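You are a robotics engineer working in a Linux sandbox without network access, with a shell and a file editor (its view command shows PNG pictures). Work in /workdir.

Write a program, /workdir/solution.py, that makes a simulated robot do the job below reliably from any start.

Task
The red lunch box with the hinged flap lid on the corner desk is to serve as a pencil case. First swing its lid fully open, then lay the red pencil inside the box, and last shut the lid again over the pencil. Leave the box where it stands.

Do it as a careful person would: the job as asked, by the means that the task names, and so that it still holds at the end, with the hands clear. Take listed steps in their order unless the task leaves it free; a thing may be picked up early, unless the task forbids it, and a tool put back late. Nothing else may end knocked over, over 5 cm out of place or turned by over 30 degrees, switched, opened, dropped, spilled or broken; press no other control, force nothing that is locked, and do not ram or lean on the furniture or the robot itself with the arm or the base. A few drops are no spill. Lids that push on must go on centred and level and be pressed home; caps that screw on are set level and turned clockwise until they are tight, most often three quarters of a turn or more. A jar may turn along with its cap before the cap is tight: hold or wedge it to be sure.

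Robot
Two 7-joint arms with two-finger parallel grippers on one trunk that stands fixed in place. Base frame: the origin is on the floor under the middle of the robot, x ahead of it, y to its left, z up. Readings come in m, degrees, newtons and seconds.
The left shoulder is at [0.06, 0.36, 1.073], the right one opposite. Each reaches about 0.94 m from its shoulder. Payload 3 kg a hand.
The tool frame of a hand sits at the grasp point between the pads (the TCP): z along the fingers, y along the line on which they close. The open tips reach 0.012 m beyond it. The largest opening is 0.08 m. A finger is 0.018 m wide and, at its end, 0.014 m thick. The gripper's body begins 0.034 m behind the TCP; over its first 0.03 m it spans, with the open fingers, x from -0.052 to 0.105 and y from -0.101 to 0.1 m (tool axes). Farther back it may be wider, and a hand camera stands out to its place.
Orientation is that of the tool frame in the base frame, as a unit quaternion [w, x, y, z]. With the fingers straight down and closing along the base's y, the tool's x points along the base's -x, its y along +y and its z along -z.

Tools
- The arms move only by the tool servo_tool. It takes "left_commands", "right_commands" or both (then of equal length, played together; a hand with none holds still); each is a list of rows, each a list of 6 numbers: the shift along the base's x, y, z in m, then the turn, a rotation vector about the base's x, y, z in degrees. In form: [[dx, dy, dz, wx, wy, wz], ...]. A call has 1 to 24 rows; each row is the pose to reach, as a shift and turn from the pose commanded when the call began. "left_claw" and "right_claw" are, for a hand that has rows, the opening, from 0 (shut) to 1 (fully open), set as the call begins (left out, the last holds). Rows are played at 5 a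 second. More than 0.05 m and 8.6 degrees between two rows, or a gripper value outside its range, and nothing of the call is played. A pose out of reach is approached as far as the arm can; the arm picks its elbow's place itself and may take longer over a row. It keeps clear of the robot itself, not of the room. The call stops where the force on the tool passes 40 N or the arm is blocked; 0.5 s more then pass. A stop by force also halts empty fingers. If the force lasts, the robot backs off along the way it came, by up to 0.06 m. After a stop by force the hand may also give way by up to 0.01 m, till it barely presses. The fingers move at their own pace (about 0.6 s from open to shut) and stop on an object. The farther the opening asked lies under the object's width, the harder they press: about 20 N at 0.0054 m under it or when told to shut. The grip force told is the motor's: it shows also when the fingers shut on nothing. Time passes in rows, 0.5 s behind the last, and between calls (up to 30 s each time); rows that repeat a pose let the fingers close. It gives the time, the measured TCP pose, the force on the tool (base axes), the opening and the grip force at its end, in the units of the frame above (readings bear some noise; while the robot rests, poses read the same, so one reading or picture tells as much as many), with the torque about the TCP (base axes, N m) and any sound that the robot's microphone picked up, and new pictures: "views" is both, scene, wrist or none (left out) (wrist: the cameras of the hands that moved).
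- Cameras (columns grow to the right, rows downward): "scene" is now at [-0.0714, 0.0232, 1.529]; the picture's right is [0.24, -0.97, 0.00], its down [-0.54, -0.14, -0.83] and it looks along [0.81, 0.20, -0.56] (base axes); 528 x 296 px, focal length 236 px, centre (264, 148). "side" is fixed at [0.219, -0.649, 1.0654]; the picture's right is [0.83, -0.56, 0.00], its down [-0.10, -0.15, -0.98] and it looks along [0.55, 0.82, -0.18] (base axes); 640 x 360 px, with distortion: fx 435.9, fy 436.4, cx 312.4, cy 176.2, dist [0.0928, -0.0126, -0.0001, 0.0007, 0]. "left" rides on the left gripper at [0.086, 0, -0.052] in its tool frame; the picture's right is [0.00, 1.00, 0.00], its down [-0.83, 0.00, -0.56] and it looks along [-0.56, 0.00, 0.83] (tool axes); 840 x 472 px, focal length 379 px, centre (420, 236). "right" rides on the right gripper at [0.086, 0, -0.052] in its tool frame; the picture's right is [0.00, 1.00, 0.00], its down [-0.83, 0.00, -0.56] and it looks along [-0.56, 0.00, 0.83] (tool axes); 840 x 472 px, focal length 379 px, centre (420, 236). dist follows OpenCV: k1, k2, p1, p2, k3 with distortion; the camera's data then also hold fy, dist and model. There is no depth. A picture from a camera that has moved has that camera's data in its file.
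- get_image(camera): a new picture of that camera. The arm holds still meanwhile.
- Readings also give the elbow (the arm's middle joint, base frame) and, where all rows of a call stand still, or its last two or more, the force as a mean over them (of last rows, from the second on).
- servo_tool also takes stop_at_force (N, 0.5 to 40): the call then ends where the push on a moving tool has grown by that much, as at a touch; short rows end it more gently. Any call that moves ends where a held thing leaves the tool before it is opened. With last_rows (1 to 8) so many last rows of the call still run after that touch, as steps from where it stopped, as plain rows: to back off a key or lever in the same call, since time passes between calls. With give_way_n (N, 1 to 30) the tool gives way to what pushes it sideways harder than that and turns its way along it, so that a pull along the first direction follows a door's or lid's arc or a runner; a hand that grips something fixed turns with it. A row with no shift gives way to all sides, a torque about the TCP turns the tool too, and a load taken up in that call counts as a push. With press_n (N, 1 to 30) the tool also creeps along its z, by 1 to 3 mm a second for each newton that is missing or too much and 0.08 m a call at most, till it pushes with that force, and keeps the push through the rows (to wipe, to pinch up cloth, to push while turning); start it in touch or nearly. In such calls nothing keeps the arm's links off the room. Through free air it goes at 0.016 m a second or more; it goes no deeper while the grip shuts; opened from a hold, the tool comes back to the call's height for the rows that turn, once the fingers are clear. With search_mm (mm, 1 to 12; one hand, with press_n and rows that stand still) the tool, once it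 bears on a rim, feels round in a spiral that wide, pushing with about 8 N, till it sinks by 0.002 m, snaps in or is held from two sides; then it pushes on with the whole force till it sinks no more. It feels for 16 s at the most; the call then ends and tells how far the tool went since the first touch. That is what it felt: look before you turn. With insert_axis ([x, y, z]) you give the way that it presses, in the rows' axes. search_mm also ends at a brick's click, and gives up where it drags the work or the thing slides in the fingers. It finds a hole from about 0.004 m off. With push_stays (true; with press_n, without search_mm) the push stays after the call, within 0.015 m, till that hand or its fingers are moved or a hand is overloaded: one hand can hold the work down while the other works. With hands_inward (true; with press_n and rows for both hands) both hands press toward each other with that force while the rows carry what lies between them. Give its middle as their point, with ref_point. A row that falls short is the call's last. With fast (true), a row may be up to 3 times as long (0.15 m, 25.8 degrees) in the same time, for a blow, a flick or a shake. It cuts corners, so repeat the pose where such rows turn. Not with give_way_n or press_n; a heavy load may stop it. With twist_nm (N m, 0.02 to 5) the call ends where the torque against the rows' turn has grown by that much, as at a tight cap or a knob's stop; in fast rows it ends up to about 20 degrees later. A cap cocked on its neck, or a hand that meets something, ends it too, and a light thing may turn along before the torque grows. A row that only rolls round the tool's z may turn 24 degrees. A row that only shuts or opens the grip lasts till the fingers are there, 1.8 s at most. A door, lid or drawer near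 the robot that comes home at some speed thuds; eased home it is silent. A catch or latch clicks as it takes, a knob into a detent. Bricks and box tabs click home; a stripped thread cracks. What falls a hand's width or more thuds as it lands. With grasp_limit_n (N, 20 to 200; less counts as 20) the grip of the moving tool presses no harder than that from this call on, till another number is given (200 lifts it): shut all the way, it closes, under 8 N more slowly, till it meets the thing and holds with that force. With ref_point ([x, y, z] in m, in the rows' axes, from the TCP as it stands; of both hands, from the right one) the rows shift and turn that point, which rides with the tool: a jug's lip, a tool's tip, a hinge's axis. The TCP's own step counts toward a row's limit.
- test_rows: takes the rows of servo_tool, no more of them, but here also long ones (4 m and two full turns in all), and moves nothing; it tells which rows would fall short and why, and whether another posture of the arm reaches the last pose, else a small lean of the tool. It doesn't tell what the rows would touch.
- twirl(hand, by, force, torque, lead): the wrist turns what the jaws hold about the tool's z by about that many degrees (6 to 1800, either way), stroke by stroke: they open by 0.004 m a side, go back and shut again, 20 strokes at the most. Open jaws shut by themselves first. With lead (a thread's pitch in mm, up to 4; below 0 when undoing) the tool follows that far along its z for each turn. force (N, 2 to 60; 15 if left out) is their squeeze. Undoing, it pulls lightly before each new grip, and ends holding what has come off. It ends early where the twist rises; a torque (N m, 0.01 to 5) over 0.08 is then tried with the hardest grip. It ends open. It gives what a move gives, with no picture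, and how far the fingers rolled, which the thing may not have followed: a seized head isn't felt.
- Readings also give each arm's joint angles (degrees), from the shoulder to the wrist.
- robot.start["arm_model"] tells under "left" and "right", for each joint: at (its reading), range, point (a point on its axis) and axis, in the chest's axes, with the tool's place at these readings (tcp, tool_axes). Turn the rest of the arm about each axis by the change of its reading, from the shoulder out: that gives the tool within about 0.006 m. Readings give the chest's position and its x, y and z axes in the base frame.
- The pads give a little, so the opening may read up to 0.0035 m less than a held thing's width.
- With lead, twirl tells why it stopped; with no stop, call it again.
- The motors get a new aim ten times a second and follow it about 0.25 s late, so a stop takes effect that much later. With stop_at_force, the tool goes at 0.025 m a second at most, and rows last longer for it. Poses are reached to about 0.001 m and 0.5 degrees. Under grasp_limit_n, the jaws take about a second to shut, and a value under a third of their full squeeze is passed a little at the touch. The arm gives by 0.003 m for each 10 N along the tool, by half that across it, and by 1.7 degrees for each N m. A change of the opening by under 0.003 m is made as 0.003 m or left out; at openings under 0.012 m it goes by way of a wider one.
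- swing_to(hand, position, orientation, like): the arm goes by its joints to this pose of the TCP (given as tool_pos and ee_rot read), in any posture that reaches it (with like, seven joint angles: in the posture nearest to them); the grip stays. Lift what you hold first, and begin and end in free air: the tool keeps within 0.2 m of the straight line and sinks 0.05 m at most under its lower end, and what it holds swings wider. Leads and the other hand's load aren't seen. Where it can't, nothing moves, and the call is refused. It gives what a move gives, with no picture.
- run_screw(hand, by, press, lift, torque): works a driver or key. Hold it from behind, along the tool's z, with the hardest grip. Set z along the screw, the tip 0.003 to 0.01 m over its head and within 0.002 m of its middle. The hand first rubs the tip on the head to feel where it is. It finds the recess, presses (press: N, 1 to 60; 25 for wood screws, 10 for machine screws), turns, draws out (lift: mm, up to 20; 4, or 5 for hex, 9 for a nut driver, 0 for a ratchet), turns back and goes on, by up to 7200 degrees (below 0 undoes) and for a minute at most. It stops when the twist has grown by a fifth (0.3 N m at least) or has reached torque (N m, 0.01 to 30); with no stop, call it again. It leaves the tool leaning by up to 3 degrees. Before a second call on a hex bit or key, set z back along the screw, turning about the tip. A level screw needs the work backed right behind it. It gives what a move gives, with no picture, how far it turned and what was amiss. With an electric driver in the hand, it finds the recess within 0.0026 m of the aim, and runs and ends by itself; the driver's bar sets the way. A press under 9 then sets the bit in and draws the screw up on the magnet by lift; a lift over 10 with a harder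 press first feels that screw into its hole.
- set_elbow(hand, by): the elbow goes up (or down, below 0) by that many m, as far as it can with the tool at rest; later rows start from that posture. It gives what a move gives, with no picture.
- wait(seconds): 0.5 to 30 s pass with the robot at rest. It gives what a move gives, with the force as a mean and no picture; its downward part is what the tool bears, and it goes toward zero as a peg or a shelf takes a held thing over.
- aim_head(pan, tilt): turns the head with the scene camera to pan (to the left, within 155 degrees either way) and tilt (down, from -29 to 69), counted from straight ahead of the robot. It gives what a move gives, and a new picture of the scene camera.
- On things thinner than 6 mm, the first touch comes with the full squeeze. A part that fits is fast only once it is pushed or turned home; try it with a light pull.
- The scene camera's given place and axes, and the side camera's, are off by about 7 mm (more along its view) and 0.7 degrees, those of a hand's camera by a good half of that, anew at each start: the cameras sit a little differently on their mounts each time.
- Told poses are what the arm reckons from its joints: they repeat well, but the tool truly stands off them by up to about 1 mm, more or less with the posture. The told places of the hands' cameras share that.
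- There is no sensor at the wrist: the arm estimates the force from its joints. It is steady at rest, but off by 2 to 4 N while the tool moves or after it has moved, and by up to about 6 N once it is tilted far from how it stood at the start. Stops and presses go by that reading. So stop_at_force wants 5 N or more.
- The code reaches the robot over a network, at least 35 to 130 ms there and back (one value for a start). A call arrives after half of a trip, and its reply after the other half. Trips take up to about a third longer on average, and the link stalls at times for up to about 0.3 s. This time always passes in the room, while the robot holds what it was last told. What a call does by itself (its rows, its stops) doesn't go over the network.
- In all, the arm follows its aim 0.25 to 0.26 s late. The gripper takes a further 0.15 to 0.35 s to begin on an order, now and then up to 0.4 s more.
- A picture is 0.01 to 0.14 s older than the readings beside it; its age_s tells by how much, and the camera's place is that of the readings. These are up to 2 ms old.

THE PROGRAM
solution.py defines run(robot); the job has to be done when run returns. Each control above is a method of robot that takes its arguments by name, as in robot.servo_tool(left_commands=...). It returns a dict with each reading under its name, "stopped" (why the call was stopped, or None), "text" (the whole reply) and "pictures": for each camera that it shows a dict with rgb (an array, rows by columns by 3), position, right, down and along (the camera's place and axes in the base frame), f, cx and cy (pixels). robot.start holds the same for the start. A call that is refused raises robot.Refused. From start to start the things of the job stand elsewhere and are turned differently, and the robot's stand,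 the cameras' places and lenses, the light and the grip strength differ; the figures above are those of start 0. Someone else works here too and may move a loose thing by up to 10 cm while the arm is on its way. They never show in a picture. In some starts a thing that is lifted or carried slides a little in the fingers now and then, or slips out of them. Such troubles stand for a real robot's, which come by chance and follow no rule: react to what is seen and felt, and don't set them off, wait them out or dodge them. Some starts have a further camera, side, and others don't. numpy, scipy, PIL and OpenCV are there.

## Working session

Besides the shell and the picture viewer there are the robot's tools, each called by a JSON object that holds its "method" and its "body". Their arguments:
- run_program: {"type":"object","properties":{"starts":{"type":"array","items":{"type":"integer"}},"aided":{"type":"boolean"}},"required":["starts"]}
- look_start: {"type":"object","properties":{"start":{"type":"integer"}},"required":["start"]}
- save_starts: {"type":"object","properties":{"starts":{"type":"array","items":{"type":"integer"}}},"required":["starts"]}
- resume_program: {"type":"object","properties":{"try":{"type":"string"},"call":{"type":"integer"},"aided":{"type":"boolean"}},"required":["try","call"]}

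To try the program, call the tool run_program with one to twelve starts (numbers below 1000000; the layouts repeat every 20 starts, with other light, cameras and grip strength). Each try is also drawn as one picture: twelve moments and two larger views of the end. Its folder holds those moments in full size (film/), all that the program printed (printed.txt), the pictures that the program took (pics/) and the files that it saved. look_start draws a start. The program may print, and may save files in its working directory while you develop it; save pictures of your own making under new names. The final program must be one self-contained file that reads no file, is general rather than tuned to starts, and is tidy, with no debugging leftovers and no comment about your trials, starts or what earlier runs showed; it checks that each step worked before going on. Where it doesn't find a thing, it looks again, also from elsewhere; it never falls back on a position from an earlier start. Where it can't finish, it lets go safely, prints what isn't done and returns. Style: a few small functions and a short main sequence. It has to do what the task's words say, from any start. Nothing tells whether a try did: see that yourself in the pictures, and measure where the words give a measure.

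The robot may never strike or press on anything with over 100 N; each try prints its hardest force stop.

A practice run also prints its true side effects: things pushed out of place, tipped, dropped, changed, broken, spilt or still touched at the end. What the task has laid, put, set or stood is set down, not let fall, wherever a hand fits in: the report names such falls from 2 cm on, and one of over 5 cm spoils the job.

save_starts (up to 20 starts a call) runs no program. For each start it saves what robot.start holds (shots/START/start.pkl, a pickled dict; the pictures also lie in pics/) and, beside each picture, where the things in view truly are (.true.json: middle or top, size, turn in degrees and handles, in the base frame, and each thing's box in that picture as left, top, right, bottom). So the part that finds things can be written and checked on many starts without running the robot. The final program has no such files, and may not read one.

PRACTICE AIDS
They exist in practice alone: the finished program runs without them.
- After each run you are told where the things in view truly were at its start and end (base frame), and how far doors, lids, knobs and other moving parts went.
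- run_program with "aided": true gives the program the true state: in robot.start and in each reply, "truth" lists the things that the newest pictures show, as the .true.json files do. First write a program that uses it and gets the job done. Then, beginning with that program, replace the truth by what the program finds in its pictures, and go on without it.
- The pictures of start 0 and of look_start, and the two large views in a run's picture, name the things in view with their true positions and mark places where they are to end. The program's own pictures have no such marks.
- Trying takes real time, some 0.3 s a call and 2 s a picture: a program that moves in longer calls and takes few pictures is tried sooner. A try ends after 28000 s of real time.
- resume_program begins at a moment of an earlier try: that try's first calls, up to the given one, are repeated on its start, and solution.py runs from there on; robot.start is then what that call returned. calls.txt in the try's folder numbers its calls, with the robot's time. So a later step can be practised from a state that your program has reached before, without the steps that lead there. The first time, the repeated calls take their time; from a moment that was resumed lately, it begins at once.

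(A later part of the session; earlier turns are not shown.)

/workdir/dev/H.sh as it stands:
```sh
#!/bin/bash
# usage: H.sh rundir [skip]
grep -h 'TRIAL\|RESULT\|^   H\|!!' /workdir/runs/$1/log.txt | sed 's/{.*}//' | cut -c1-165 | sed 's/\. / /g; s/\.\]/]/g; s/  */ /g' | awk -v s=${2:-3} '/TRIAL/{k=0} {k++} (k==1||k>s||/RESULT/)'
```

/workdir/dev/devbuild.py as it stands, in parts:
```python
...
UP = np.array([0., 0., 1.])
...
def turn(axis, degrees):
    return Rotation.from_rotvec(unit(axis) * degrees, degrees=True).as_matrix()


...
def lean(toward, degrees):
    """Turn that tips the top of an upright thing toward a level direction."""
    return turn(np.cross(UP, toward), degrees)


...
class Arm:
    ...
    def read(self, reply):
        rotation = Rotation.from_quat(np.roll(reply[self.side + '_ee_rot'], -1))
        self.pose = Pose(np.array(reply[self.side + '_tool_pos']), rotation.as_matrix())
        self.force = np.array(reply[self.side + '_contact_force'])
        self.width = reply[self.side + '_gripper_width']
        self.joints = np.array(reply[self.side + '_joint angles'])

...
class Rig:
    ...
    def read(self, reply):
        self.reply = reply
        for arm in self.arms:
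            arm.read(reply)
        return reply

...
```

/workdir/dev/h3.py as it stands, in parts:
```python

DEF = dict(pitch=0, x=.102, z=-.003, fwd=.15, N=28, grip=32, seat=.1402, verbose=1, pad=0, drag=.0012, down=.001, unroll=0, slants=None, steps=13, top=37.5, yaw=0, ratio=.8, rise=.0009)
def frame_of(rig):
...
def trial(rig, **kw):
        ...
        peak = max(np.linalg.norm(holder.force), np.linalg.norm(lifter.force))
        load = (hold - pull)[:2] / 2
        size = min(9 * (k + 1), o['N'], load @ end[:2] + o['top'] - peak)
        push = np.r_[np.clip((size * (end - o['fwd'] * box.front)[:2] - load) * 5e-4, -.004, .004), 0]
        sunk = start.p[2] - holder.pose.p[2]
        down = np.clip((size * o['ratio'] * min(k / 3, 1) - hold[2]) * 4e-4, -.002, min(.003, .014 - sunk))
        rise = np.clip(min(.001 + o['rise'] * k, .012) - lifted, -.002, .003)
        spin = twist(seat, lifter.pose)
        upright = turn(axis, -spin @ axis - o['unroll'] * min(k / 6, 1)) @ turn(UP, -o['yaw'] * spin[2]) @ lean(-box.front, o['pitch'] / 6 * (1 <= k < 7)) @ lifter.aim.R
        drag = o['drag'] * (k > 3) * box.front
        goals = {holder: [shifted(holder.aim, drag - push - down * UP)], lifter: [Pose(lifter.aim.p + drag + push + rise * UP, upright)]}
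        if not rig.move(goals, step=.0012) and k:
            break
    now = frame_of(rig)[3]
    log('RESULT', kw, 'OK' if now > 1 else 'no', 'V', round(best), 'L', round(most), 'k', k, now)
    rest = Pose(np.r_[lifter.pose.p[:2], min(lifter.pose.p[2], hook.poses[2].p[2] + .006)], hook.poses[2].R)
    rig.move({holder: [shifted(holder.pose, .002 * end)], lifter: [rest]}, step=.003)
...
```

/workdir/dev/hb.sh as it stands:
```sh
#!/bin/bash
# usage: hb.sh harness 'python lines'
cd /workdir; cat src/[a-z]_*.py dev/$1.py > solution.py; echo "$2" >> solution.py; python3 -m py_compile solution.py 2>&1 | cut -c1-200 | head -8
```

```bash
cd /workdir; for s in 77 28014; do bash dev/H.sh 113_start$s 4 | cut -c1-125; done
```

```text
TRIAL head 91 left (40, 32, 9) hook [-0.14 -0.19 -0.97] 1 idle [-0.5 0 -1 ] [-1 0.5 0.5]
 H [-7 27 12] L [ 4 -27 -10] T [-1.1 -0.2 0.4] c [108 99 -5] piv [ 3 -1 1] ax [-1.7 1.1] pit 0.9 w 58.8 up 2 dn 0 0.1
 H [-6 27 13] L [ 5 -27 -12] T [-1 -0.3 0.6] c [108 100 -5] piv [ 3 -2 0] ax [-1.7 0 ] pit 1.3 w 60.3 up 3 dn 2 0.1
 H [-7 28 16] L [ 5 -27 -12] T [-1.1 -0.3 0.7] c [108 98 -6] piv [ 5 -3 0] ax [-2.8 0 ] pit 1.3 w 61.8 up 3 dn 4 0.1
 H [-6 30 20] L [ 5 -30 -16] T [-1.3 -0.1 0.7] c [108 99 -6] piv [ 7 -4 0] ax [-2.8 -0.6] pit 1.3 w 61.8 up 4 dn 4 0.1
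 H [-5 28 20] L [ 4 -29 -20] T [-1.5 -0.2 0.8] c [107 99 -6] piv [ 8 -4 0] ax [-2.8 -0.6] pit 1.7 w 61.8 up 5 dn 4 0.1
 H [-4 27 21] L [ 5 -26 -19] T [-1.7 -0.4 0.8] c [108 99 -9] piv [ 9 -5 -1] ax [-2.8 0 ] pit 2.4 w 61.8 up 6 dn 6 0.2
 H [-5 29 23] L [ 3 -30 -24] T [-2 -0.6 0.9] c [109 97 -10] piv [11 -5 0] ax [-3.4 -0.6] pit 2.8 w 61.8 up 8 dn 6 0.2
 H [-5 28 21] L [ 4 -29 -21] T [-1.9 -0.5 0.7] c [109 98 -12] piv [11 -5 -1] ax [-2.8 0 ] pit 3.6 w 62.2 up 9 dn 7 0.2
 H [-5 28 22] L [ 4 -30 -24] T [-2.2 -0.7 0.8] c [110 97 -14] piv [12 -5 -1] ax [-3.4 0 ] pit 4.0 w 62.2 up 10 dn 7 0.2
 H [-5 28 22] L [ 3 -28 -24] T [-2.3 -0.9 0.9] c [108 98 -14] piv [14 -5 -1] ax [-2.8 -0.6] pit 4.4 w 62.2 up 11 dn 8 0.2
RESULT no V 23 L 24 k 12 0.2
TRIAL head 90 left (40, 32, 9) hook [-0.14 -0.19 -0.97] 1 idle [ 0 2 -1] [-1 1 2]
 H [-6 27 9] L [ 6 -29 -7] T [-0.7 -0.2 0.5] c [108 100 -4] piv [ 4 -2 1] ax [-2.4 1.1] pit 0.5 w 59.6 up 1 dn 2 0.1
 H [-6 26 10] L [ 5 -28 -14] T [-1 -0.3 0.6] c [108 100 -3] piv [ 4 -4 -1] ax [-3 0] pit 1.7 w 60.7 up 3 dn 3 0.1
 H [-7 27 16] L [ 5 -30 -17] T [-1 -0.2 0.7] c [107 101 -3] piv [ 6 -5 0] ax [-3 -0.6] pit 1.3 w 61.4 up 3 dn 4 0.1
 H [-4 25 18] L [ 3 -28 -19] T [-1.2 -0.1 0.8] c [108 99 -5] piv [ 7 -5 0] ax [-3.5 -0.6] pit 1.3 w 61.8 up 4 dn 5 0.1
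 H [-6 27 21] L [ 4 -28 -21] T [-1.7 -0.3 0.7] c [108 99 -6] piv [ 8 -6 0] ax [-3.5 -0.6] pit 1.6 w 61.8 up 5 dn 6 0.2
 H [-5 27 20] L [ 4 -31 -22] T [-1.8 -0.5 0.9] c [108 98 -8] piv [ 9 -5 0] ax [-3.5 -0.6] pit 2.4 w 62.2 up 7 dn 7 0.2
 H [-4 25 20] L [ 4 -30 -24] T [-1.9 -0.6 0.8] c [109 98 -10] piv [10 -6 -1] ax [-3.5 0 ] pit 3.1 w 62.2 up 8 dn 8 0.3
 H [-5 28 22] L [ 4 -30 -23] T [-2.1 -0.7 0.8] c [109 97 -11] piv [12 -6 0] ax [-4.1 -0.6] pit 2.7 w 62.2 up 8 dn 9 0.3
 H [-5 27 22] L [ 2 -29 -24] T [-2.3 -1 1 ] c [109 97 -12] piv [13 -6 0] ax [-4.1 -0.6] pit 3.1 w 62.2 up 9 dn 9 0.3
 H [-7 27 23] L [ 4 -31 -26] T [-2.3 -0.8 0.8] c [108 98 -14] piv [14 -6 -1] ax [-3.5 -0.6] pit 4.3 w 62.2 up 10 dn 10 0.3
RESULT no V 23 L 26 k 12 0.3
TRIAL head 90 left (40, 32, 9) hook [-0.14 -0.19 -0.97] 1 idle [ 1.5 0.5 -1.5] [-2 0.5 1 ]
 H [-8 29 8] L [ 6 -28 -10] T [-0.8 0.1 0.6] c [109 100 -2] piv [ 3 -5 1] ax [-3.5 1.1] pit 1.3 w 58.8 up 3 dn 1 0.1
 H [-6 27 10] L [ 5 -24 -12] T [-1 0 0.7] c [109 100 -2] piv [ 3 -6 0] ax [-4.1 0.6] pit 1.3 w 59.9 up 2 dn 3 0.1
 H [-7 31 13] L [ 6 -29 -12] T [-0.8 -0 0.8] c [108 101 -2] piv [ 6 -9 -1] ax [-4.7 0 ] pit 1.7 w 61.4 up 4 dn 4 0.1
 H [-5 29 16] L [ 3 -26 -15] T [-0.9 -0.2 0.8] c [109 101 -3] piv [ 6 -9 0] ax [-4.7 -0.6] pit 1.3 w 61.4 up 4 dn 5 0.1
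 H [-6 30 17] L [ 6 -28 -16] T [-1.2 -0.1 0.9] c [109 99 -5] piv [ 8 -9 1] ax [-5.2 -1.1] pit 1.7 w 61.8 up 5 dn 7 0.1
 H [-4 26 18] L [ 4 -26 -20] T [-1.5 -0.2 1 ] c [109 99 -9] piv [ 9 -10 -1] ax [-5.2 0 ] pit 2.5 w 61.8 up 6 dn 9 0.1
 H [-6 31 21] L [ 5 -27 -22] T [-1.9 -0.2 1.2] c [109 98 -10] piv [ 11 -10 0] ax [-5.2 -0.6] pit 2.8 w 61.8 up 7 dn 9 0.2
 H [-5 31 23] L [ 4 -28 -25] T [-2 -0.4 1.3] c [109 98 -10] piv [ 13 -11 0] ax [-5.8 -0.6] pit 2.8 w 61.8 up 8 dn 9 0.2
 H [-5 28 21] L [ 4 -29 -22] T [-1.8 -0.5 1.2] c [109 97 -11] piv [ 14 -10 0] ax [-5.8 -0.6] pit 3.2 w 61.8 up 9 dn 10 0.2
 H [-5 29 22] L [ 3 -28 -21] T [-2.1 -0.6 1.3] c [109 97 -13] piv [ 15 -11 -1] ax [-5.8 -0.6] pit 4.4 w 61.8 up 11 dn 10 0.2
RESULT no V 23 L 25 k 12 0.2
 !! stopped in row 11 (left hand): the held thing left the tool; the commanded pose is now the measured one []
TRIAL head 90 left (40, 32, 9) hook [-0.14 -0.19 -0.97] 1 idle [-0.5 0.5 0 ] [ 0 0.5 -2 ]
 H [-5 28 11] L [ 4 -29 -11] T [-0.9 -0.5 0.4] c [108 98 -5] piv [ 2 -0 0] ax [-1.5 0.6] pit 1.3 w 59.6 up 2 dn 0 0.1
 H [-5 26 13] L [ 5 -28 -10] T [-0.8 -0.2 0.4] c [108 99 -6] piv [ 2 -1 -1] ax [-1.5 0 ] pit 1.7 w 61.1 up 3 dn 2 0.1
 H [-6 29 16] L [ 5 -28 -12] T [-1.1 -0.1 0.5] c [108 99 -5] piv [ 4 -2 0] ax [-1.5 -0.6] pit 0.9 w 61.8 up 3 dn 3 0.1
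 H [-6 29 20] L [ 3 -30 -14] T [-1.3 -0.3 0.7] c [109 98 -6] piv [ 5 -3 0] ax [-2.1 -0.6] pit 1.2 w 61.8 up 3 dn 4 0.2
 H [-5 26 19] L [ 5 -26 -16] T [-1.6 -0.4 0.5] c [110 98 -10] piv [ 5 -3 -1] ax [-2.1 0 ] pit 2.4 w 61.8 up 6 dn 5 0.2
 H [-5 30 20] L [ 3 -30 -18] T [-2 -0.6 0.8] c [109 98 -10] piv [ 8 -3 0] ax [-2.1 -0.6] pit 2.3 w 61.8 up 6 dn 6 0.3
 H [-4 27 20] L [ 3 -27 -19] T [-2.1 -1 0.7] c [109 98 -14] piv [ 8 -3 -1] ax [-2.1 0 ] pit 3.1 w 62.2 up 8 dn 8 0.3
 H [-5 29 21] L [ 5 -29 -19] T [-2.2 -0.8 0.7] c [110 97 -15] piv [ 9 -3 0] ax [-2.1 -0.6] pit 3.1 w 62.2 up 9 dn 9 0.3
 H [-4 29 21] L [ 3 -30 -19] T [-2.3 -1.1 0.9] c [110 97 -15] piv [10 -3 0] ax [-2.1 -0.6] pit 3.1 w 62.2 up 9 dn 9 0.3
 H [-4 27 20] L [ 5 -26 -20] T [-2.5 -1 0.7] c [109 98 -17] piv [11 -4 -1] ax [-1.5 0 ] pit 3.8 w 62.5 up 10 dn 10 0.4
 !! stopped in row 2 (left hand): the force on the tool passed its limit at 40 N (the readings are from after the stop); the 
RESULT no V 21 L 20 k 12 0.0
TRIAL head 91 left (40, 32, 9) hook [-0.14 -0.19 -0.97] 1 idle [ 0 0 -1] [-1.5 1.5 0.5]
 H [-5 27 11] L [ 7 -28 -11] T [-0.7 -0.2 0.8] c [109 99 -3] piv [ 3 -3 1] ax [-2.8 1.1] pit 0.9 w 58.5 up 2 dn 0 0.1
 H [-6 26 12] L [ 5 -27 -13] T [-0.9 -0.4 0.7] c [109 100 -5] piv [ 4 -5 0] ax [-3.4 0.6] pit 1.7 w 60.7 up 3 dn 2 0.1
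 H [-7 30 15] L [ 3 -30 -13] T [-0.7 -0.6 1 ] c [109 99 -4] piv [ 5 -6 0] ax [-4 -0.6] pit 1.3 w 61.4 up 3 dn 4 0.1
 H [-8 28 18] L [ 5 -28 -16] T [-1 -0.4 0.8] c [109 99 -5] piv [ 7 -6 0] ax [-4 -0.6] pit 1.3 w 61.4 up 4 dn 4 0.1
 H [-6 28 20] L [ 3 -29 -20] T [-1.4 -0.8 1 ] c [109 99 -6] piv [ 8 -7 0] ax [-4 -0.6] pit 1.7 w 61.8 up 5 dn 5 0.1
 H [-6 27 22] L [ 3 -28 -21] T [-1.7 -0.7 0.9] c [110 99 -7] piv [ 9 -8 0] ax [-4.6 -0.6] pit 2.1 w 61.8 up 6 dn 6 0.1
 H [-6 29 21] L [ 1 -30 -21] T [-1.8 -0.9 1 ] c [110 99 -8] piv [11 -8 0] ax [-4.6 -0.6] pit 2.4 w 61.8 up 7 dn 6 0.2
 H [-6 29 22] L [ 3 -30 -24] T [-1.9 -0.9 1 ] c [110 98 -8] piv [12 -7 0] ax [-4.6 -0.6] pit 2.8 w 61.8 up 8 dn 5 0.2
 H [-6 27 22] L [ 3 -28 -24] T [-2.1 -1 1 ] c [109 100 -11] piv [13 -8 0] ax [-4 -0.6] pit 3.6 w 61.8 up 10 dn 6 0.2
 H [-6 28 22] L [ 3 -29 -23] T [-2.2 -1.2 1.1] c [109 98 -12] piv [15 -8 -1] ax [-4.6 -0.6] pit 4.4 w 61.8 up 11 dn 7 0.2
RESULT no V 22 L 24 k 12 0.2
TRIAL head 61 left (40, 32, 9) hook [-0.14 -0.19 -0.97] 1 idle [ 0 -1 1] [ 0.5 -1 -2 ]
 H [-6 26 10] L [ 6 -27 -7] T [-0.8 -0.2 0.4] c [108 99 -3] piv [3 3 0] ax [-2.2 0.6] pit 1.0 w 59.0 up 2 dn 1 0.0
 H [-7 28 14] L [ 6 -29 -10] T [-1.4 -0.1 0.4] c [108 99 -3] piv [3 2 0] ax [-2.2 0 ] pit 0.9 w 59.9 up 3 dn 1 0.1
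 H [-5 26 16] L [ 5 -27 -12] T [-1.4 -0.1 0.4] c [108 99 -3] piv [ 4 2 -1] ax [-2.2 0 ] pit 0.9 w 61.4 up 3 dn 3 0.1
 H [-7 28 20] L [ 5 -29 -16] T [-1.6 -0 0.6] c [108 98 -5] piv [ 6 2 -1] ax [-2.2 0 ] pit 1.3 w 61.6 up 4 dn 4 0.1
 H [-6 28 22] L [ 3 -29 -19] T [-1.9 -0.5 0.7] c [108 97 -7] piv [ 8 2 -1] ax [-2.7 0 ] pit 2.0 w 61.7 up 6 dn 4 0.2
 H [-4 26 23] L [ 4 -26 -18] T [-2.1 -0.5 0.6] c [109 97 -7] piv [ 9 3 -1] ax [-2.7 0 ] pit 2.3 w 61.9 up 7 dn 4 0.3
 H [-5 31 23] L [ 4 -30 -20] T [-2.4 -0.7 0.8] c [109 97 -8] piv [10 2 -1] ax [-2.7 0 ] pit 2.7 w 61.9 up 8 dn 3 0.3
 H [-5 29 24] L [ 2 -28 -21] T [-2.3 -0.6 0.8] c [109 97 -8] piv [11 3 -1] ax [-2.7 0 ] pit 3.0 w 61.9 up 9 dn 3 0.4
 H [-5 28 23] L [ 4 -28 -21] T [-2.3 -0.7 0.6] c [108 97 -7] piv [12 3 -1] ax [-2.2 0 ] pit 3.0 w 61.9 up 9 dn 3 0.4
 H [-6 30 24] L [ 4 -30 -22] T [-2.3 -0.8 0.7] c [109 97 -8] piv [13 3 -1] ax [-2.7 -0.6] pit 3.8 w 61.9 up 11 dn 3 0.4
RESULT no V 24 L 22 k 12 0.4
TRIAL head 60 left (40, 32, 9) hook [-0.14 -0.19 -0.97] 1 idle [-0.5 0.5 1.5] [-0.5 -0.5 0.5]
 H [-6 26 10] L [ 8 -27 -9] T [-0.8 0.1 0.5] c [108 98 -0] piv [3 2 0] ax [-2.9 0.6] pit 1.3 w 58.9 up 3 dn -1 0.1
 H [-4 28 13] L [ 7 -28 -12] T [-1 0 0.6] c [108 98 -0] piv [3 2 0] ax [-2.9 0 ] pit 0.9 w 60.1 up 3 dn 1 0.1
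 H [-4 29 17] L [ 7 -29 -13] T [-1 0.1 0.7] c [108 98 -1] piv [ 6 -0 -1] ax [-3.4 0 ] pit 1.3 w 61.6 up 4 dn 2 0.1
 H [-5 27 20] L [ 6 -27 -15] T [-1 0.2 0.7] c [108 97 -1] piv [7 0 0] ax [-3.4 -0.6] pit 0.9 w 61.6 up 4 dn 3 0.1
 H [-5 27 21] L [ 6 -29 -17] T [-1.5 -0.3 1 ] c [108 97 -2] piv [ 9 -1 0] ax [-4.2 -0.6] pit 1.2 w 61.6 up 6 dn 3 0.6
 H [-5 29 21] L [ 6 -29 -18] T [-1.3 -0.3 0.9] c [108 97 -3] piv [11 -1 0] ax [-4.2 0 ] pit 0.9 w 61.7 up 6 dn 4 1.3
 !! stopped in row 2 (right hand): the force on the tool passed its limit at 40 N (the readings are from after the stop); the
RESULT OK V 21 L 18 k 8 3.9
TRIAL head 63 left (40, 32, 9) hook [-0.14 -0.19 -0.97] 1 idle [ 0 -1 2.5] [ 0.5 -0.5 -1 ]
 H [-7 27 13] L [ 6 -25 -11] T [-1.4 -0.2 0.2] c [106 98 3] piv [4 3 0] ax [-1.9 0.6] pit 1.0 w 59.0 up 2 dn -1 0.0
 H [-7 28 16] L [ 6 -27 -12] T [-1.6 -0.1 -0.1] c [106 98 3] piv [4 3 0] ax [-1.9 0 ] pit 1.0 w 60.1 up 3 dn -1 0.0
 H [-6 30 19] L [ 5 -29 -15] T [-1.5 -0.1 0.4] c [107 97 2] piv [ 6 2 -1] ax [-2.6 0 ] pit 1.4 w 61.6 up 4 dn 0 0.0
 H [-6 28 24] L [ 3 -28 -19] T [-1.8 -0.2 0.7] c [107 96 2] piv [ 7 1 -1] ax [-3.1 0 ] pit 1.4 w 61.7 up 4 dn 0 0.0
 H [-5 28 24] L [ 4 -28 -20] T [-2 -0.4 0.7] c [107 97 2] piv [ 8 1 -1] ax [-3.1 0 ] pit 2.1 w 61.7 up 5 dn -1 0.1
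 H [-5 26 22] L [ 3 -26 -19] T [-2.1 -0.5 0.4] c [107 97 2] piv [10 1 -1] ax [-3.1 0 ] pit 2.5 w 61.9 up 7 dn -1 0.1
 H [-7 27 25] L [ 4 -29 -22] T [-2.2 -0.7 0.6] c [106 98 2] piv [12 2 -1] ax [-2.6 0 ] pit 2.9 w 61.9 up 8 dn -2 0.1
 H [-4 26 22] L [ 2 -26 -22] T [-2.3 -1 0.6] c [106 97 2] piv [13 1 -1] ax [-3.1 0 ] pit 3.3 w 61.9 up 9 dn -3 0.1
 !! stopped in row 2 (right hand): the force on the tool passed its limit at 40 N (the readings are from after the stop); the
RESULT no V 25 L 22 k 10 0.0
 !! stopped in row 6 (left hand): the force on the tool passed its limit at 40 N (the readings are from after the stop); the 
 !! stopped in row 3 (left hand): the force on the tool passed its limit at 40 N (the readings are from after the stop); the 
TRIAL head 59 left (40, 32, 9) hook [-0.14 -0.19 -0.97] 1 idle [-1 -0.5 2.5] [-1 -0.5 -1 ]
 H [-6 28 10] L [ 8 -28 -6] T [-1.2 -0.1 0.1] c [107 98 -4] piv [3 4 0] ax [-1.3 0.6] pit 0.5 w 59.6 up 2 dn 0 0.1
 H [-3 26 14] L [ 6 -26 -8] T [-1.5 0 0.3] c [106 99 -3] piv [ 4 3 -1] ax [-1.8 0 ] pit 0.9 w 60.7 up 2 dn 1 0.1
 H [-4 29 17] L [ 8 -27 -14] T [-1.6 0.2 0.3] c [107 99 -5] piv [ 6 2 -1] ax [-2.1 0 ] pit 1.3 w 61.6 up 4 dn 3 0.1
 H [-3 28 18] L [ 7 -28 -15] T [-1.6 -0 0.5] c [108 97 -8] piv [7 3 0] ax [-2.6 -0.6] pit 1.7 w 61.7 up 5 dn 4 0.1
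 H [-3 28 20] L [ 7 -28 -17] T [-1.8 0.2 0.4] c [108 97 -8] piv [8 2 0] ax [-2.6 -0.6] pit 1.2 w 61.7 up 6 dn 5 0.6
 H [-5 29 21] L [ 7 -28 -20] T [-2.3 0 0.4] c [107 96 -9] piv [10 3 0] ax [-2.6 -0.6] pit 1.0 w 61.7 up 6 dn 6 0.8
 H [-3 30 23] L [ 6 -29 -22] T [-2.4 -0.5 0.6] c [108 97 -10] piv [11 3 0] ax [-2.6 -0.6] pit 1.7 w 61.9 up 8 dn 6 0.9
 H [-2 28 22] L [ 5 -28 -23] T [-2.5 -0.7 0.8] c [108 96 -11] piv [11 3 -1] ax [-2.6 0 ] pit 2.5 w 61.9 up 8 dn 6 0.9
 H [-2 27 21] L [ 6 -27 -22] T [-2.5 -0.7 0.6] c [108 97 -12] piv [12 3 -1] ax [-2.6 0 ] pit 2.9 w 61.9 up 10 dn 7 0.9
 H [-2 29 23] L [ 6 -29 -23] T [-2.5 -0.7 0.6] c [107 97 -13] piv [15 3 -1] ax [-2.6 -0.6] pit 3.3 w 62.3 up 11 dn 7 0.9
RESULT no V 23 L 23 k 12 0.9
 !! stopped in row 6 (left hand): the force on the tool passed its limit at 40 N (the readings are from after the stop); the 
TRIAL head 60 left (40, 32, 9) hook [-0.14 -0.19 -0.97] 1 idle [ 0.5 -0.5 1.5] [ 1 0 -1.5]
 H [-8 27 10] L [ 6 -28 -6] T [-0.8 -0.1 0.4] c [107 99 -0] piv [3 4 0] ax [-1.7 0.6] pit 0.5 w 59.6 up 2 dn -1 0.1
 H [-8 28 14] L [ 5 -28 -9] T [-1.2 -0.1 0.4] c [106 98 -1] piv [4 3 0] ax [-2.1 0 ] pit 0.9 w 60.1 up 3 dn 0 0.1
 H [-6 26 17] L [ 4 -26 -11] T [-1.3 0.1 0.5] c [107 98 -2] piv [ 5 2 -1] ax [-2.9 0 ] pit 1.3 w 61.2 up 3 dn 1 0.1
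 H [-9 29 22] L [ 6 -30 -15] T [-1.3 -0.1 0.8] c [107 97 -2] piv [ 8 1 -1] ax [-3.4 0 ] pit 1.2 w 61.7 up 3 dn 2 0.2
 H [-5 26 23] L [ 3 -27 -17] T [-1.7 -0.2 1 ] c [107 97 -2] piv [ 8 0 -1] ax [-3.4 0 ] pit 1.6 w 61.7 up 5 dn 1 0.2
 H [-5 28 23] L [ 4 -27 -18] T [-1.8 -0.4 0.9] c [107 97 -2] piv [10 0 0] ax [-4.2 -0.6] pit 2.0 w 62.5 up 7 dn 0 0.2
 H [-5 28 23] L [ 3 -27 -18] T [-1.9 -0.4 0.9] c [107 97 -3] piv [12 -0 0] ax [-4.2 -0.6] pit 2.4 w 62.3 up 8 dn 0 0.2
 H [-5 27 23] L [ 4 -27 -20] T [-1.8 -0.4 0.9] c [107 97 -3] piv [13 0 -1] ax [-4.2 -0.6] pit 3.2 w 62.3 up 9 dn 0 0.2
 H [-5 27 23] L [ 3 -27 -20] T [-1.8 -0.5 0.9] c [107 97 -2] piv [13 1 -1] ax [-3.7 -0.6] pit 3.2 w 62.3 up 9 dn -1 0.2
 H [-5 28 24] L [ 4 -29 -22] T [-2 -0.8 1 ] c [107 96 -4] piv [16 1 0] ax [-4.2 -0.6] pit 4.0 w 62.3 up 12 dn -2 0.2
RESULT no V 24 L 22 k 12 0.2
```

```bash
cd /workdir; python3 - <<'E'
s=open('dev/h3.py').read()
s=s.replace("DEF = dict(","DEF = dict(pitch=0, ")
s=s.replace("@ turn(UP, -o['yaw'] * spin[2]) @ lifter.aim.R","@ turn(UP, -o['yaw'] * spin[2]) @ lean(-box.front, o['pitch'] / 6 * (1 <= k < 7)) @ lifter.aim.R")
open('dev/h3.py','w').write(s)
E
bash dev/hb.sh h3 'GOAL=None; B=dict(grip=55, unroll=3, N=28, top=37, x=.104, z=-.004, steps=11); TESTS=[dict(B, pitch=4), dict(B, pitch=8), dict(B, seat=.142), dict(B, pitch=6, seat=.1415)]'
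```

```text
(no output)
```

{"method": "run_program", "body": {"starts": [77,28014], "aided": true}}

```text
start 77: the program ran to its end; ended at 300 s after 172 calls; force stops 3, the hardest at 40 N; side effects: none; picture: runs/114_start77/film.png
truly, at the start (base frame, m): lunch box lid middle [0.837, -0.017, 0.797], turned to -0.0 degrees (shut 0.0, open 105.0); pencil middle [0.678, 0.291, 0.734], turned 18.0 degrees; circuit sketch middle [0.707, 0.214, 0.73], its own corners [[0.599, 0.232, 0.73], [0.681, 0.108, 0.73], [0.814, 0.196, 0.73], [0.733, 0.32, 0.73]], 100% lying open
truly, at the end (base frame, m): lunch box lid middle [0.821, 0.002, 0.797], turned to -0.0 degrees (shut 0.0, open 105.0); pencil middle [0.678, 0.291, 0.734], turned 18.0 degrees; lunch box middle [0.821, -0.001, 0.752], turned -180.0 degrees; timing sketch middle [0.765, -0.02, 0.73], its own corners [[0.735, -0.171, 0.73], [0.889, -0.111, 0.73], [0.795, 0.131, 0.73], [0.641, 0.071, 0.731]], 100% lying open; mug cover middle [0.965, 0.229, 0.834], turned 0.0 degrees; mug middle [0.947, 0.232, 0.773], turned 170.0 degrees; test wire middle [0.934, 0.234, 0.731]; circuit sketch middle [0.707, 0.214, 0.73], its own corners [[0.599, 0.232, 0.73], [0.681, 0.108, 0.73], [0.814, 0.196, 0.73], [0.733, 0.32, 0.73]], 100% lying open; pen middle [0.971, -0.15, 0.734], turned 0.0 degrees; memory card box middle [0.819, 0.381, 0.741], turned 20.0 degrees; coaster middle [0.819, 0.381, 0.732], turned 0.0 degrees
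truly, parts that move: lunch box lid turns from 0 (shut) to 105 (open) degrees: -0 at the start, -0 to 3.2 on the way, -0 at the end; office chair seat turns from 0 (shut) to 360 (open) degrees: -0 at the start, -0 to -0 on the way, -0 at the end

start 28014: the program ran to its end; ended at 298 s after 173 calls; force stops 5, the hardest at 40 N; side effects: none; picture: runs/114_start28014/film.png
truly, at the start (base frame, m): lunch box lid middle [0.716, -0.044, 0.797], turned to -0.0 degrees (shut 0.0, open 105.0); pencil middle [0.709, 0.283, 0.734], turned -49.0 degrees; lunch box middle [0.715, -0.046, 0.752], turned 150.0 degrees
truly, at the end (base frame, m): lunch box lid middle [0.716, -0.03, 0.801], turned to 2.6 degrees (shut 0.0, open 105.0); pencil middle [0.709, 0.283, 0.734], turned -49.0 degrees; timing sketch middle [0.762, -0.016, 0.73], its own corners [[0.74, -0.168, 0.73], [0.891, -0.101, 0.73], [0.784, 0.136, 0.73], [0.633, 0.069, 0.731]], 100% lying open; lunch box middle [0.715, -0.032, 0.752], turned 156.0 degrees; circuit sketch middle [0.707, 0.214, 0.73], its own corners [[0.599, 0.232, 0.73], [0.681, 0.108, 0.73], [0.814, 0.196, 0.73], [0.733, 0.32, 0.73]], 100% lying open; mug cover middle [0.965, 0.229, 0.834], turned 0.0 degrees; test wire middle [0.934, 0.234, 0.731]; mug middle [0.947, 0.232, 0.773], turned 170.0 degrees; pen middle [0.971, -0.15, 0.734], turned 0.0 degrees; memory card box middle [0.819, 0.381, 0.741], turned 20.0 degrees; coaster middle [0.819, 0.381, 0.732], turned 0.0 degrees
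truly, parts that move: lunch box lid turns from 0 (shut) to 105 (open) degrees: -0 at the start, -0 to 6.9 on the way, 2.6 at the end
```

```bash
cd /workdir; for s in 77 28014; do bash dev/H.sh 114_start$s 5 | cut -c1-125; done
```

```text
TRIAL head 91 left (40, 32, 9) hook [-0.14 -0.19 -0.97] 1 idle [-0.5 0.5 -1 ] [-1 -0.5 0.5]
 H [-5 28 13] L [ 4 -28 -12] T [-0.5 -0.2 0.7] c [107 98 -6] piv [ 4 -1 0] ax [-2.3 0 ] pit 0.5 w 61.4 up 2 dn 1 0.1
 H [-7 28 17] L [ 4 -28 -13] T [-0.8 -0.1 0.7] c [107 98 -6] piv [ 5 -2 0] ax [-2.8 -0.6] pit 0.5 w 61.4 up 2 dn 3 0.1
 H [-7 27 19] L [ 4 -26 -16] T [-1.2 -0 0.6] c [106 99 -7] piv [ 7 -4 0] ax [-2.8 -0.6] pit 1.6 w 61.8 up 5 dn 2 0.2
 H [-5 27 20] L [ 5 -27 -18] T [-1.3 0.1 0.8] c [106 98 -9] piv [ 8 -4 0] ax [-2.8 -0.6] pit 2.0 w 61.8 up 6 dn 3 0.2
 H [-5 28 20] L [ 5 -27 -17] T [-1.6 0.1 1 ] c [107 99 -11] piv [10 -6 0] ax [-3.4 -0.6] pit 2.4 w 61.8 up 7 dn 4 0.2
 H [-4 26 20] L [ 1 -26 -19] T [-1.6 -0.2 1.1] c [107 98 -12] piv [11 -6 0] ax [-3.4 -0.6] pit 2.3 w 61.8 up 8 dn 5 0.3
 H [-5 28 19] L [ 2 -30 -18] T [-1.7 -0.2 1.2] c [107 98 -14] piv [12 -6 0] ax [-3.4 -0.6] pit 2.7 w 61.8 up 9 dn 7 0.3
RESULT no V 20 L 19 k 10 0.3
TRIAL head 92 left (40, 32, 9) hook [-0.14 -0.19 -0.97] 1 idle [ 0 2 -1] [-1 1 0.5]
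 H [-6 27 12] L [ 6 -28 -11] T [-0.7 0.1 0.5] c [108 99 -7] piv [ 3 -2 -1] ax [-2.1 0 ] pit 1.3 w 60.3 up 2 dn 2 0.1
 H [-5 26 15] L [ 6 -28 -11] T [-0.7 0.1 0.5] c [108 99 -7] piv [ 5 -3 1] ax [-2.7 -1.1] pit 0.5 w 61.8 up 3 dn 4 0.1
 H [-6 28 20] L [ 3 -28 -15] T [-1.1 -0.1 0.7] c [109 99 -8] piv [ 6 -3 1] ax [-2.7 -1.1] pit 0.5 w 61.8 up 4 dn 5 0.1
 H [-5 25 18] L [ 6 -27 -15] T [-1.3 0.2 0.6] c [110 98 -10] piv [ 6 -5 1] ax [-3.3 -1.1] pit 1.3 w 61.8 up 6 dn 6 0.1
 !! stopped in row 3 (right hand): the force on the tool passed its limit at 40 N (the readings are from after the stop); the
RESULT OK V 20 L 15 k 7 3.2
 !! stopped in row 4 (left hand): the force on the tool passed its limit at 40 N (the readings are from after the stop); the 
TRIAL head 93 left (40, 32, 9) hook [-0.14 -0.19 -0.97] 1 idle [-1 0.5 0 ] [ 0 -1 -0.5]
 H [-6 28 12] L [ 5 -25 -11] T [-1 -0.5 0.4] c [106 99 -7] piv [ 5 -1 -1] ax [-1.8 0 ] pit 1.3 w 61.1 up 3 dn 2 0.1
 H [-6 29 16] L [ 5 -26 -14] T [-1.2 -0.3 0.6] c [105 100 -7] piv [ 7 -2 0] ax [-1.8 -0.6] pit 0.9 w 61.4 up 3 dn 3 0.1
 H [-5 29 19] L [ 4 -27 -16] T [-1.5 -0.5 0.9] c [107 98 -8] piv [ 8 -2 0] ax [-2.4 -0.6] pit 1.3 w 61.8 up 4 dn 3 0.1
 H [-3 28 19] L [ 4 -26 -18] T [-1.9 -0.5 0.9] c [107 97 -10] piv [ 9 -4 -1] ax [-2.4 0 ] pit 1.8 w 61.8 up 5 dn 4 0.4
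 H [-4 30 20] L [ 5 -27 -19] T [-2 -0.6 1.1] c [106 97 -12] piv [11 -4 0] ax [-2.4 -0.6] pit 2.3 w 62.2 up 7 dn 5 0.4
 H [-4 29 19] L [ 2 -28 -21] T [-2.1 -1 1 ] c [107 97 -14] piv [12 -4 0] ax [-2.4 -0.6] pit 2.6 w 62.2 up 8 dn 7 0.4
 H [-4 27 19] L [ 3 -27 -22] T [-2.1 -1 0.8] c [108 97 -16] piv [12 -3 -1] ax [-2.4 -0.6] pit 3.4 w 62.2 up 9 dn 8 0.4
RESULT no V 20 L 22 k 10 0.4
 !! stopped in row 6 (right hand): the force on the tool passed its limit at 40 N (the readings are from after the stop); the
TRIAL head 91 left (40, 32, 9) hook [-0.14 -0.19 -0.97] 1 idle [1 1 0.5] [-0.5 3 1.5]
 H [-6 27 15] L [ 5 -29 -13] T [-0.3 -0 0.6] c [107 98 -6] piv [ 4 -3 0] ax [-2.8 0 ] pit 0.9 w 61.1 up 2 dn 0 0.1
 H [-6 25 16] L [ 5 -27 -14] T [-0.5 0.1 0.7] c [107 99 -6] piv [ 5 -4 1] ax [-2.8 -1.1] pit 0.9 w 61.8 up 4 dn 1 0.1
 H [-6 26 18] L [ 4 -29 -15] T [-0.8 -0 0.9] c [107 99 -9] piv [ 6 -5 1] ax [-2.8 -1.1] pit 1.3 w 61.8 up 5 dn 4 0.1
 H [-6 28 19] L [ 3 -31 -16] T [-1.2 -0 0.9] c [107 98 -11] piv [ 8 -6 0] ax [-4 -1.1] pit 2.1 w 61.8 up 6 dn 5 0.1
 H [-8 26 18] L [ 3 -31 -17] T [-1.2 -0.1 0.8] c [107 98 -13] piv [ 8 -5 1] ax [-3.4 -1.1] pit 1.7 w 62.2 up 6 dn 7 0.1
 H [-5 25 17] L [ 1 -27 -17] T [-1.3 -0.2 1 ] c [108 97 -16] piv [10 -5 0] ax [-4 -1.1] pit 2.5 w 62.2 up 8 dn 9 0.1
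 H [-5 25 18] L [ 3 -30 -16] T [-1.3 -0.3 0.9] c [108 97 -20] piv [10 -5 0] ax [-3.4 -0.6] pit 3.3 w 62.2 up 10 dn 11 0.1
RESULT no V 19 L 17 k 10 0.1
TRIAL head 61 left (40, 32, 9) hook [-0.14 -0.19 -0.97] 1 idle [1 0.5 3 ] [ 1 -0.5 -2 ]
 H [-5 26 15] L [ 5 -28 -11] T [-1.4 0.1 0.7] c [107 96 -5] piv [ 5 2 -1] ax [-2.7 0 ] pit 0.9 w 61.0 up 2 dn 1 0.1
 H [-7 27 18] L [ 6 -28 -14] T [-1.5 0.4 0.8] c [107 96 -6] piv [5 2 0] ax [-2.7 -0.6] pit 0.8 w 61.6 up 4 dn 2 0.2
 H [-4 27 17] L [ 5 -29 -14] T [-1.3 -0.1 0.9] c [108 96 -6] piv [7 0 0] ax [-3.4 -0.6] pit 0.2 w 61.7 up 5 dn 3 1.2
 !! stopped in row 4 (right hand): the force on the tool passed its limit at 40 N (the readings are from after the stop); the
RESULT OK V 18 L 14 k 6 5.0
 !! stopped in row 4 (left hand): the force on the tool passed its limit at 40 N (the readings are from after the stop); the 
TRIAL head 61 left (40, 32, 9) hook [-0.14 -0.19 -0.97] 1 idle [0 1 3] [-0.5 0 -2 ]
 H [-5 27 12] L [ 8 -29 -6] T [-0.5 0.1 1.2] c [106 97 -6] piv [ 5 -2 2] ax [-3.8 -1.7] pit 0.1 w 61.4 up 4 dn 2 0.1
 H [-6 28 15] L [ 6 -30 -9] T [-0.8 -0.1 1.3] c [106 96 -6] piv [ 7 -2 1] ax [-4.3 -1.1] pit 0.1 w 61.6 up 3 dn 2 0.1
 H [-6 27 20] L [ 5 -29 -13] T [-1.3 -0.1 1.4] c [107 96 -6] piv [ 8 -2 1] ax [-4.8 -1.1] pit -0.3 w 61.7 up 3 dn 3 0.1
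 H [-4 25 20] L [ 2 -28 -14] T [-1.2 -0 1.3] c [108 97 -8] piv [ 9 -3 1] ax [-5.1 -1.1] pit 0.5 w 61.9 up 5 dn 4 0.1
 H [-5 24 18] L [ 5 -28 -1] T [-0.7 -0.1 1.2] c [107 96 -10] piv [11 -6 0] ax [-6.1 0 ] pit -0.0 w 61.7 up 15 dn 6 5.5
RESULT OK V 20 L 14 k 8 5.5
 !! stopped in row 4 (left hand): the force on the tool passed its limit at 40 N (the readings are from after the stop); the 
TRIAL head 63 left (40, 32, 9) hook [-0.14 -0.19 -0.97] 1 idle [ 0.5 -1.5 2.5] [ 2 0 -1.5]
 H [-5 27 16] L [ 5 -27 -11] T [-1.4 -0.2 0.5] c [106 97 -5] piv [ 4 3 -1] ax [-2 0] pit 1.3 w 60.1 up 2 dn 1 0.1
 H [-6 27 18] L [ 5 -27 -13] T [-1.3 -0.1 0.4] c [106 97 -6] piv [5 3 0] ax [-2 -0.6] pit 0.9 w 61.6 up 3 dn 2 0.1
 H [-7 27 18] L [ 4 -27 -15] T [-1.7 -0.4 0.5] c [107 97 -7] piv [6 2 1] ax [-2.5 -1.1] pit 1.2 w 61.7 up 6 dn 3 0.2
 H [-5 26 19] L [ 3 -28 -14] T [-1.5 -0.3 0.7] c [107 96 -11] piv [8 0 0] ax [-3 -0.6] pit 2.1 w 61.9 up 6 dn 5 0.1
 H [-6 28 20] L [ 3 -29 -15] T [-1.9 -0.4 0.9] c [108 97 -12] piv [9 0 0] ax [-3.3 -0.6] pit 2.4 w 61.9 up 7 dn 5 0.2
 H [-5 25 12] L [ 3 -22 2] T [-0.5 -0.1 0.5] c [108 96 -13] piv [12 -3 0] ax [-4.6 0 ] pit -0.3 w 61.9 up 16 dn 10 6.9
RESULT OK V 20 L 15 k 9 6.9
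 !! stopped in row 4 (left hand): the force on the tool passed its limit at 40 N (the readings are from after the stop); the 
TRIAL head 61 left (40, 32, 9) hook [-0.14 -0.19 -0.97] 1 idle [0 0.5 2 ] [ 1 -1 0]
 H [-6 26 14] L [ 6 -27 -11] T [-1.1 -0.1 0.7] c [106 97 -5] piv [ 5 2 -1] ax [-2.9 0 ] pit 0.9 w 60.8 up 2 dn 0 0.1
 H [-7 28 17] L [ 4 -28 -14] T [-1.3 -0.3 0.9] c [106 96 -5] piv [6 1 1] ax [-3.4 -1.1] pit 0.1 w 61.6 up 3 dn 1 0.1
 H [-6 27 19] L [ 4 -26 -16] T [-1.5 -0.2 0.7] c [105 98 -6] piv [ 8 -0 1] ax [-3.4 -1.1] pit 0.4 w 61.7 up 4 dn 2 0.2
 !! stopped in row 4 (right hand): the force on the tool passed its limit at 40 N (the readings are from after the stop); the
RESULT OK V 19 L 16 k 6 2.8
 !! stopped in row 2 (left hand): the held thing left the tool; the commanded pose is now the measured one []
```

```bash
cd /workdir; grep -h TRIAL runs/114*/log.txt | sed 's/.*steps.: 11//' | cut -c1-110; bash dev/hb.sh h3 'GOAL=None; B=dict(grip=60, unroll=3, N=28, top=37, x=.104, z=-.004, steps=11); TESTS=[dict(B, pitch=9), dict(B, pitch=14), dict(B, pitch=11, drag=.0025), dict(B, pitch=11, drag=0), dict(B, pitch=11, unroll=0)]'
```

```text
, 'pitch': 4} head 61 left (40, 32, 9) hook [-0.14 -0.19 -0.97] 1 idle [1.  0.5 3. ] [ 1.  -0.5 -2. ]
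, 'pitch': 8} head 61 left (40, 32, 9) hook [-0.14 -0.19 -0.97] 1 idle [0. 1. 3.] [-0.5  0.  -2. ]
, 'seat': 0.142} head 63 left (40, 32, 9) hook [-0.14 -0.19 -0.97] 1 idle [ 0.5 -1.5  2.5] [ 2.   0.  -1.5]
, 'pitch': 6, 'seat': 0.1415} head 61 left (40, 32, 9) hook [-0.14 -0.19 -0.97] 1 idle [0.  0.5 2. ] [ 1. -1. 
, 'pitch': 4} head 91 left (40, 32, 9) hook [-0.14 -0.19 -0.97] 1 idle [-0.5  0.5 -1. ] [-1.  -0.5  0.5]
, 'pitch': 8} head 92 left (40, 32, 9) hook [-0.14 -0.19 -0.97] 1 idle [ 0.  2. -1.] [-1.   1.   0.5]
, 'seat': 0.142} head 93 left (40, 32, 9) hook [-0.14 -0.19 -0.97] 1 idle [-1.   0.5  0. ] [ 0.  -1.  -0.5]
, 'pitch': 6, 'seat': 0.1415} head 91 left (40, 32, 9) hook [-0.14 -0.19 -0.97] 1 idle [1.  1.  0.5] [-0.5  3.
```

{"method": "run_program", "body": {"starts": [77,117], "aided": true}}

```text
start 77: the program ran to its end; ended at 359 s after 194 calls; force stops 2, the hardest at 40 N; side effects: none; picture: runs/115_start77/film.png
truly, at the start (base frame, m): lunch box lid middle [0.837, -0.017, 0.797], turned to -0.0 degrees (shut 0.0, open 105.0); pencil middle [0.678, 0.291, 0.734], turned 18.0 degrees; circuit sketch middle [0.707, 0.214, 0.73], its own corners [[0.599, 0.232, 0.73], [0.681, 0.108, 0.73], [0.814, 0.196, 0.73], [0.733, 0.32, 0.73]], 100% lying open
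truly, at the end (base frame, m): lunch box lid middle [0.831, 0.005, 0.797], turned to -0.0 degrees (shut 0.0, open 105.0); pencil middle [0.678, 0.291, 0.734], turned 18.0 degrees; lunch box middle [0.831, 0.002, 0.752], turned -179.0 degrees; timing sketch middle [0.744, -0.02, 0.73], its own corners [[0.754, -0.174, 0.73], [0.887, -0.077, 0.73], [0.734, 0.133, 0.73], [0.601, 0.036, 0.731]], 100% lying open; mug cover middle [0.965, 0.229, 0.834], turned 0.0 degrees; mug middle [0.947, 0.232, 0.773], turned 170.0 degrees; test wire middle [0.934, 0.234, 0.731]; circuit sketch middle [0.707, 0.214, 0.73], its own corners [[0.599, 0.232, 0.73], [0.681, 0.108, 0.73], [0.814, 0.196, 0.73], [0.733, 0.32, 0.73]], 100% lying open; pen middle [0.971, -0.15, 0.734], turned 0.0 degrees; memory card box middle [0.819, 0.381, 0.741], turned 20.0 degrees; coaster middle [0.819, 0.381, 0.732], turned 0.0 degrees; keyboard middle [1.275, 0.066, 0.741], turned 0.0 degrees
truly, parts that move: lunch box lid turns from 0 (shut) to 105 (open) degrees: -0 at the start, -0 to 0.1 on the way, -0 at the end; office chair seat turns from 0 (shut) to 360 (open) degrees: -0 at the start, -0 to -0 on the way, -0 at the end

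start 117: the program ran to its end; ended at 425 s after 226 calls; force stops 6, the hardest at 40 N; side effects: none; picture: runs/115_start117/film.png
truly, at the start (base frame, m): lunch box lid middle [0.837, -0.017, 0.797], turned to -0.0 degrees (shut 0.0, open 105.0); pencil middle [0.678, 0.291, 0.734], turned 18.0 degrees; fleece wrap middle [0.87, -0.411, 0.79], its own corners [[1.167, -0.491, 0.765], [0.685, -0.137, 0.658], [0.789, -0.397, 0.42], [1.068, -0.533, 0.594]], 17% lying open; timing sketch middle [0.762, -0.018, 0.73], its own corners [[0.741, -0.171, 0.73], [0.891, -0.102, 0.73], [0.782, 0.134, 0.73], [0.633, 0.065, 0.731]], 100% lying open; circuit sketch middle [0.707, 0.214, 0.73], its own corners [[0.599, 0.232, 0.73], [0.681, 0.108, 0.73], [0.814, 0.196, 0.73], [0.733, 0.32, 0.73]], 100% lying open
truly, at the end (base frame, m): lunch box lid middle [0.834, -0.011, 0.801], turned to 2.6 degrees (shut 0.0, open 105.0); pencil middle [0.678, 0.291, 0.734], turned 18.0 degrees; lunch box middle [0.834, -0.012, 0.752], turned -175.0 degrees; timing sketch middle [0.756, -0.023, 0.73], its own corners [[0.735, -0.176, 0.73], [0.885, -0.108, 0.73], [0.778, 0.129, 0.73], [0.627, 0.061, 0.731]], 100% lying open; mug cover middle [0.965, 0.229, 0.834], turned 0.0 degrees; mug middle [0.947, 0.232, 0.773], turned 170.0 degrees; test wire middle [0.934, 0.234, 0.731]; circuit sketch middle [0.707, 0.214, 0.73], its own corners [[0.599, 0.232, 0.73], [0.681, 0.108, 0.73], [0.814, 0.196, 0.73], [0.733, 0.32, 0.73]], 100% lying open; pen middle [0.971, -0.15, 0.734], turned 0.0 degrees; memory card box middle [0.819, 0.381, 0.741], turned 20.0 degrees; coaster middle [0.819, 0.381, 0.732], turned 0.0 degrees
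truly, parts that move: lunch box lid turns from 0 (shut) to 105 (open) degrees: -0 at the start, -0 to 5.5 on the way, 2.6 at the end; office chair seat turns from 0 (shut) to 360 (open) degrees: -0 at the start, -0 to -0 on the way, -0 at the end
```

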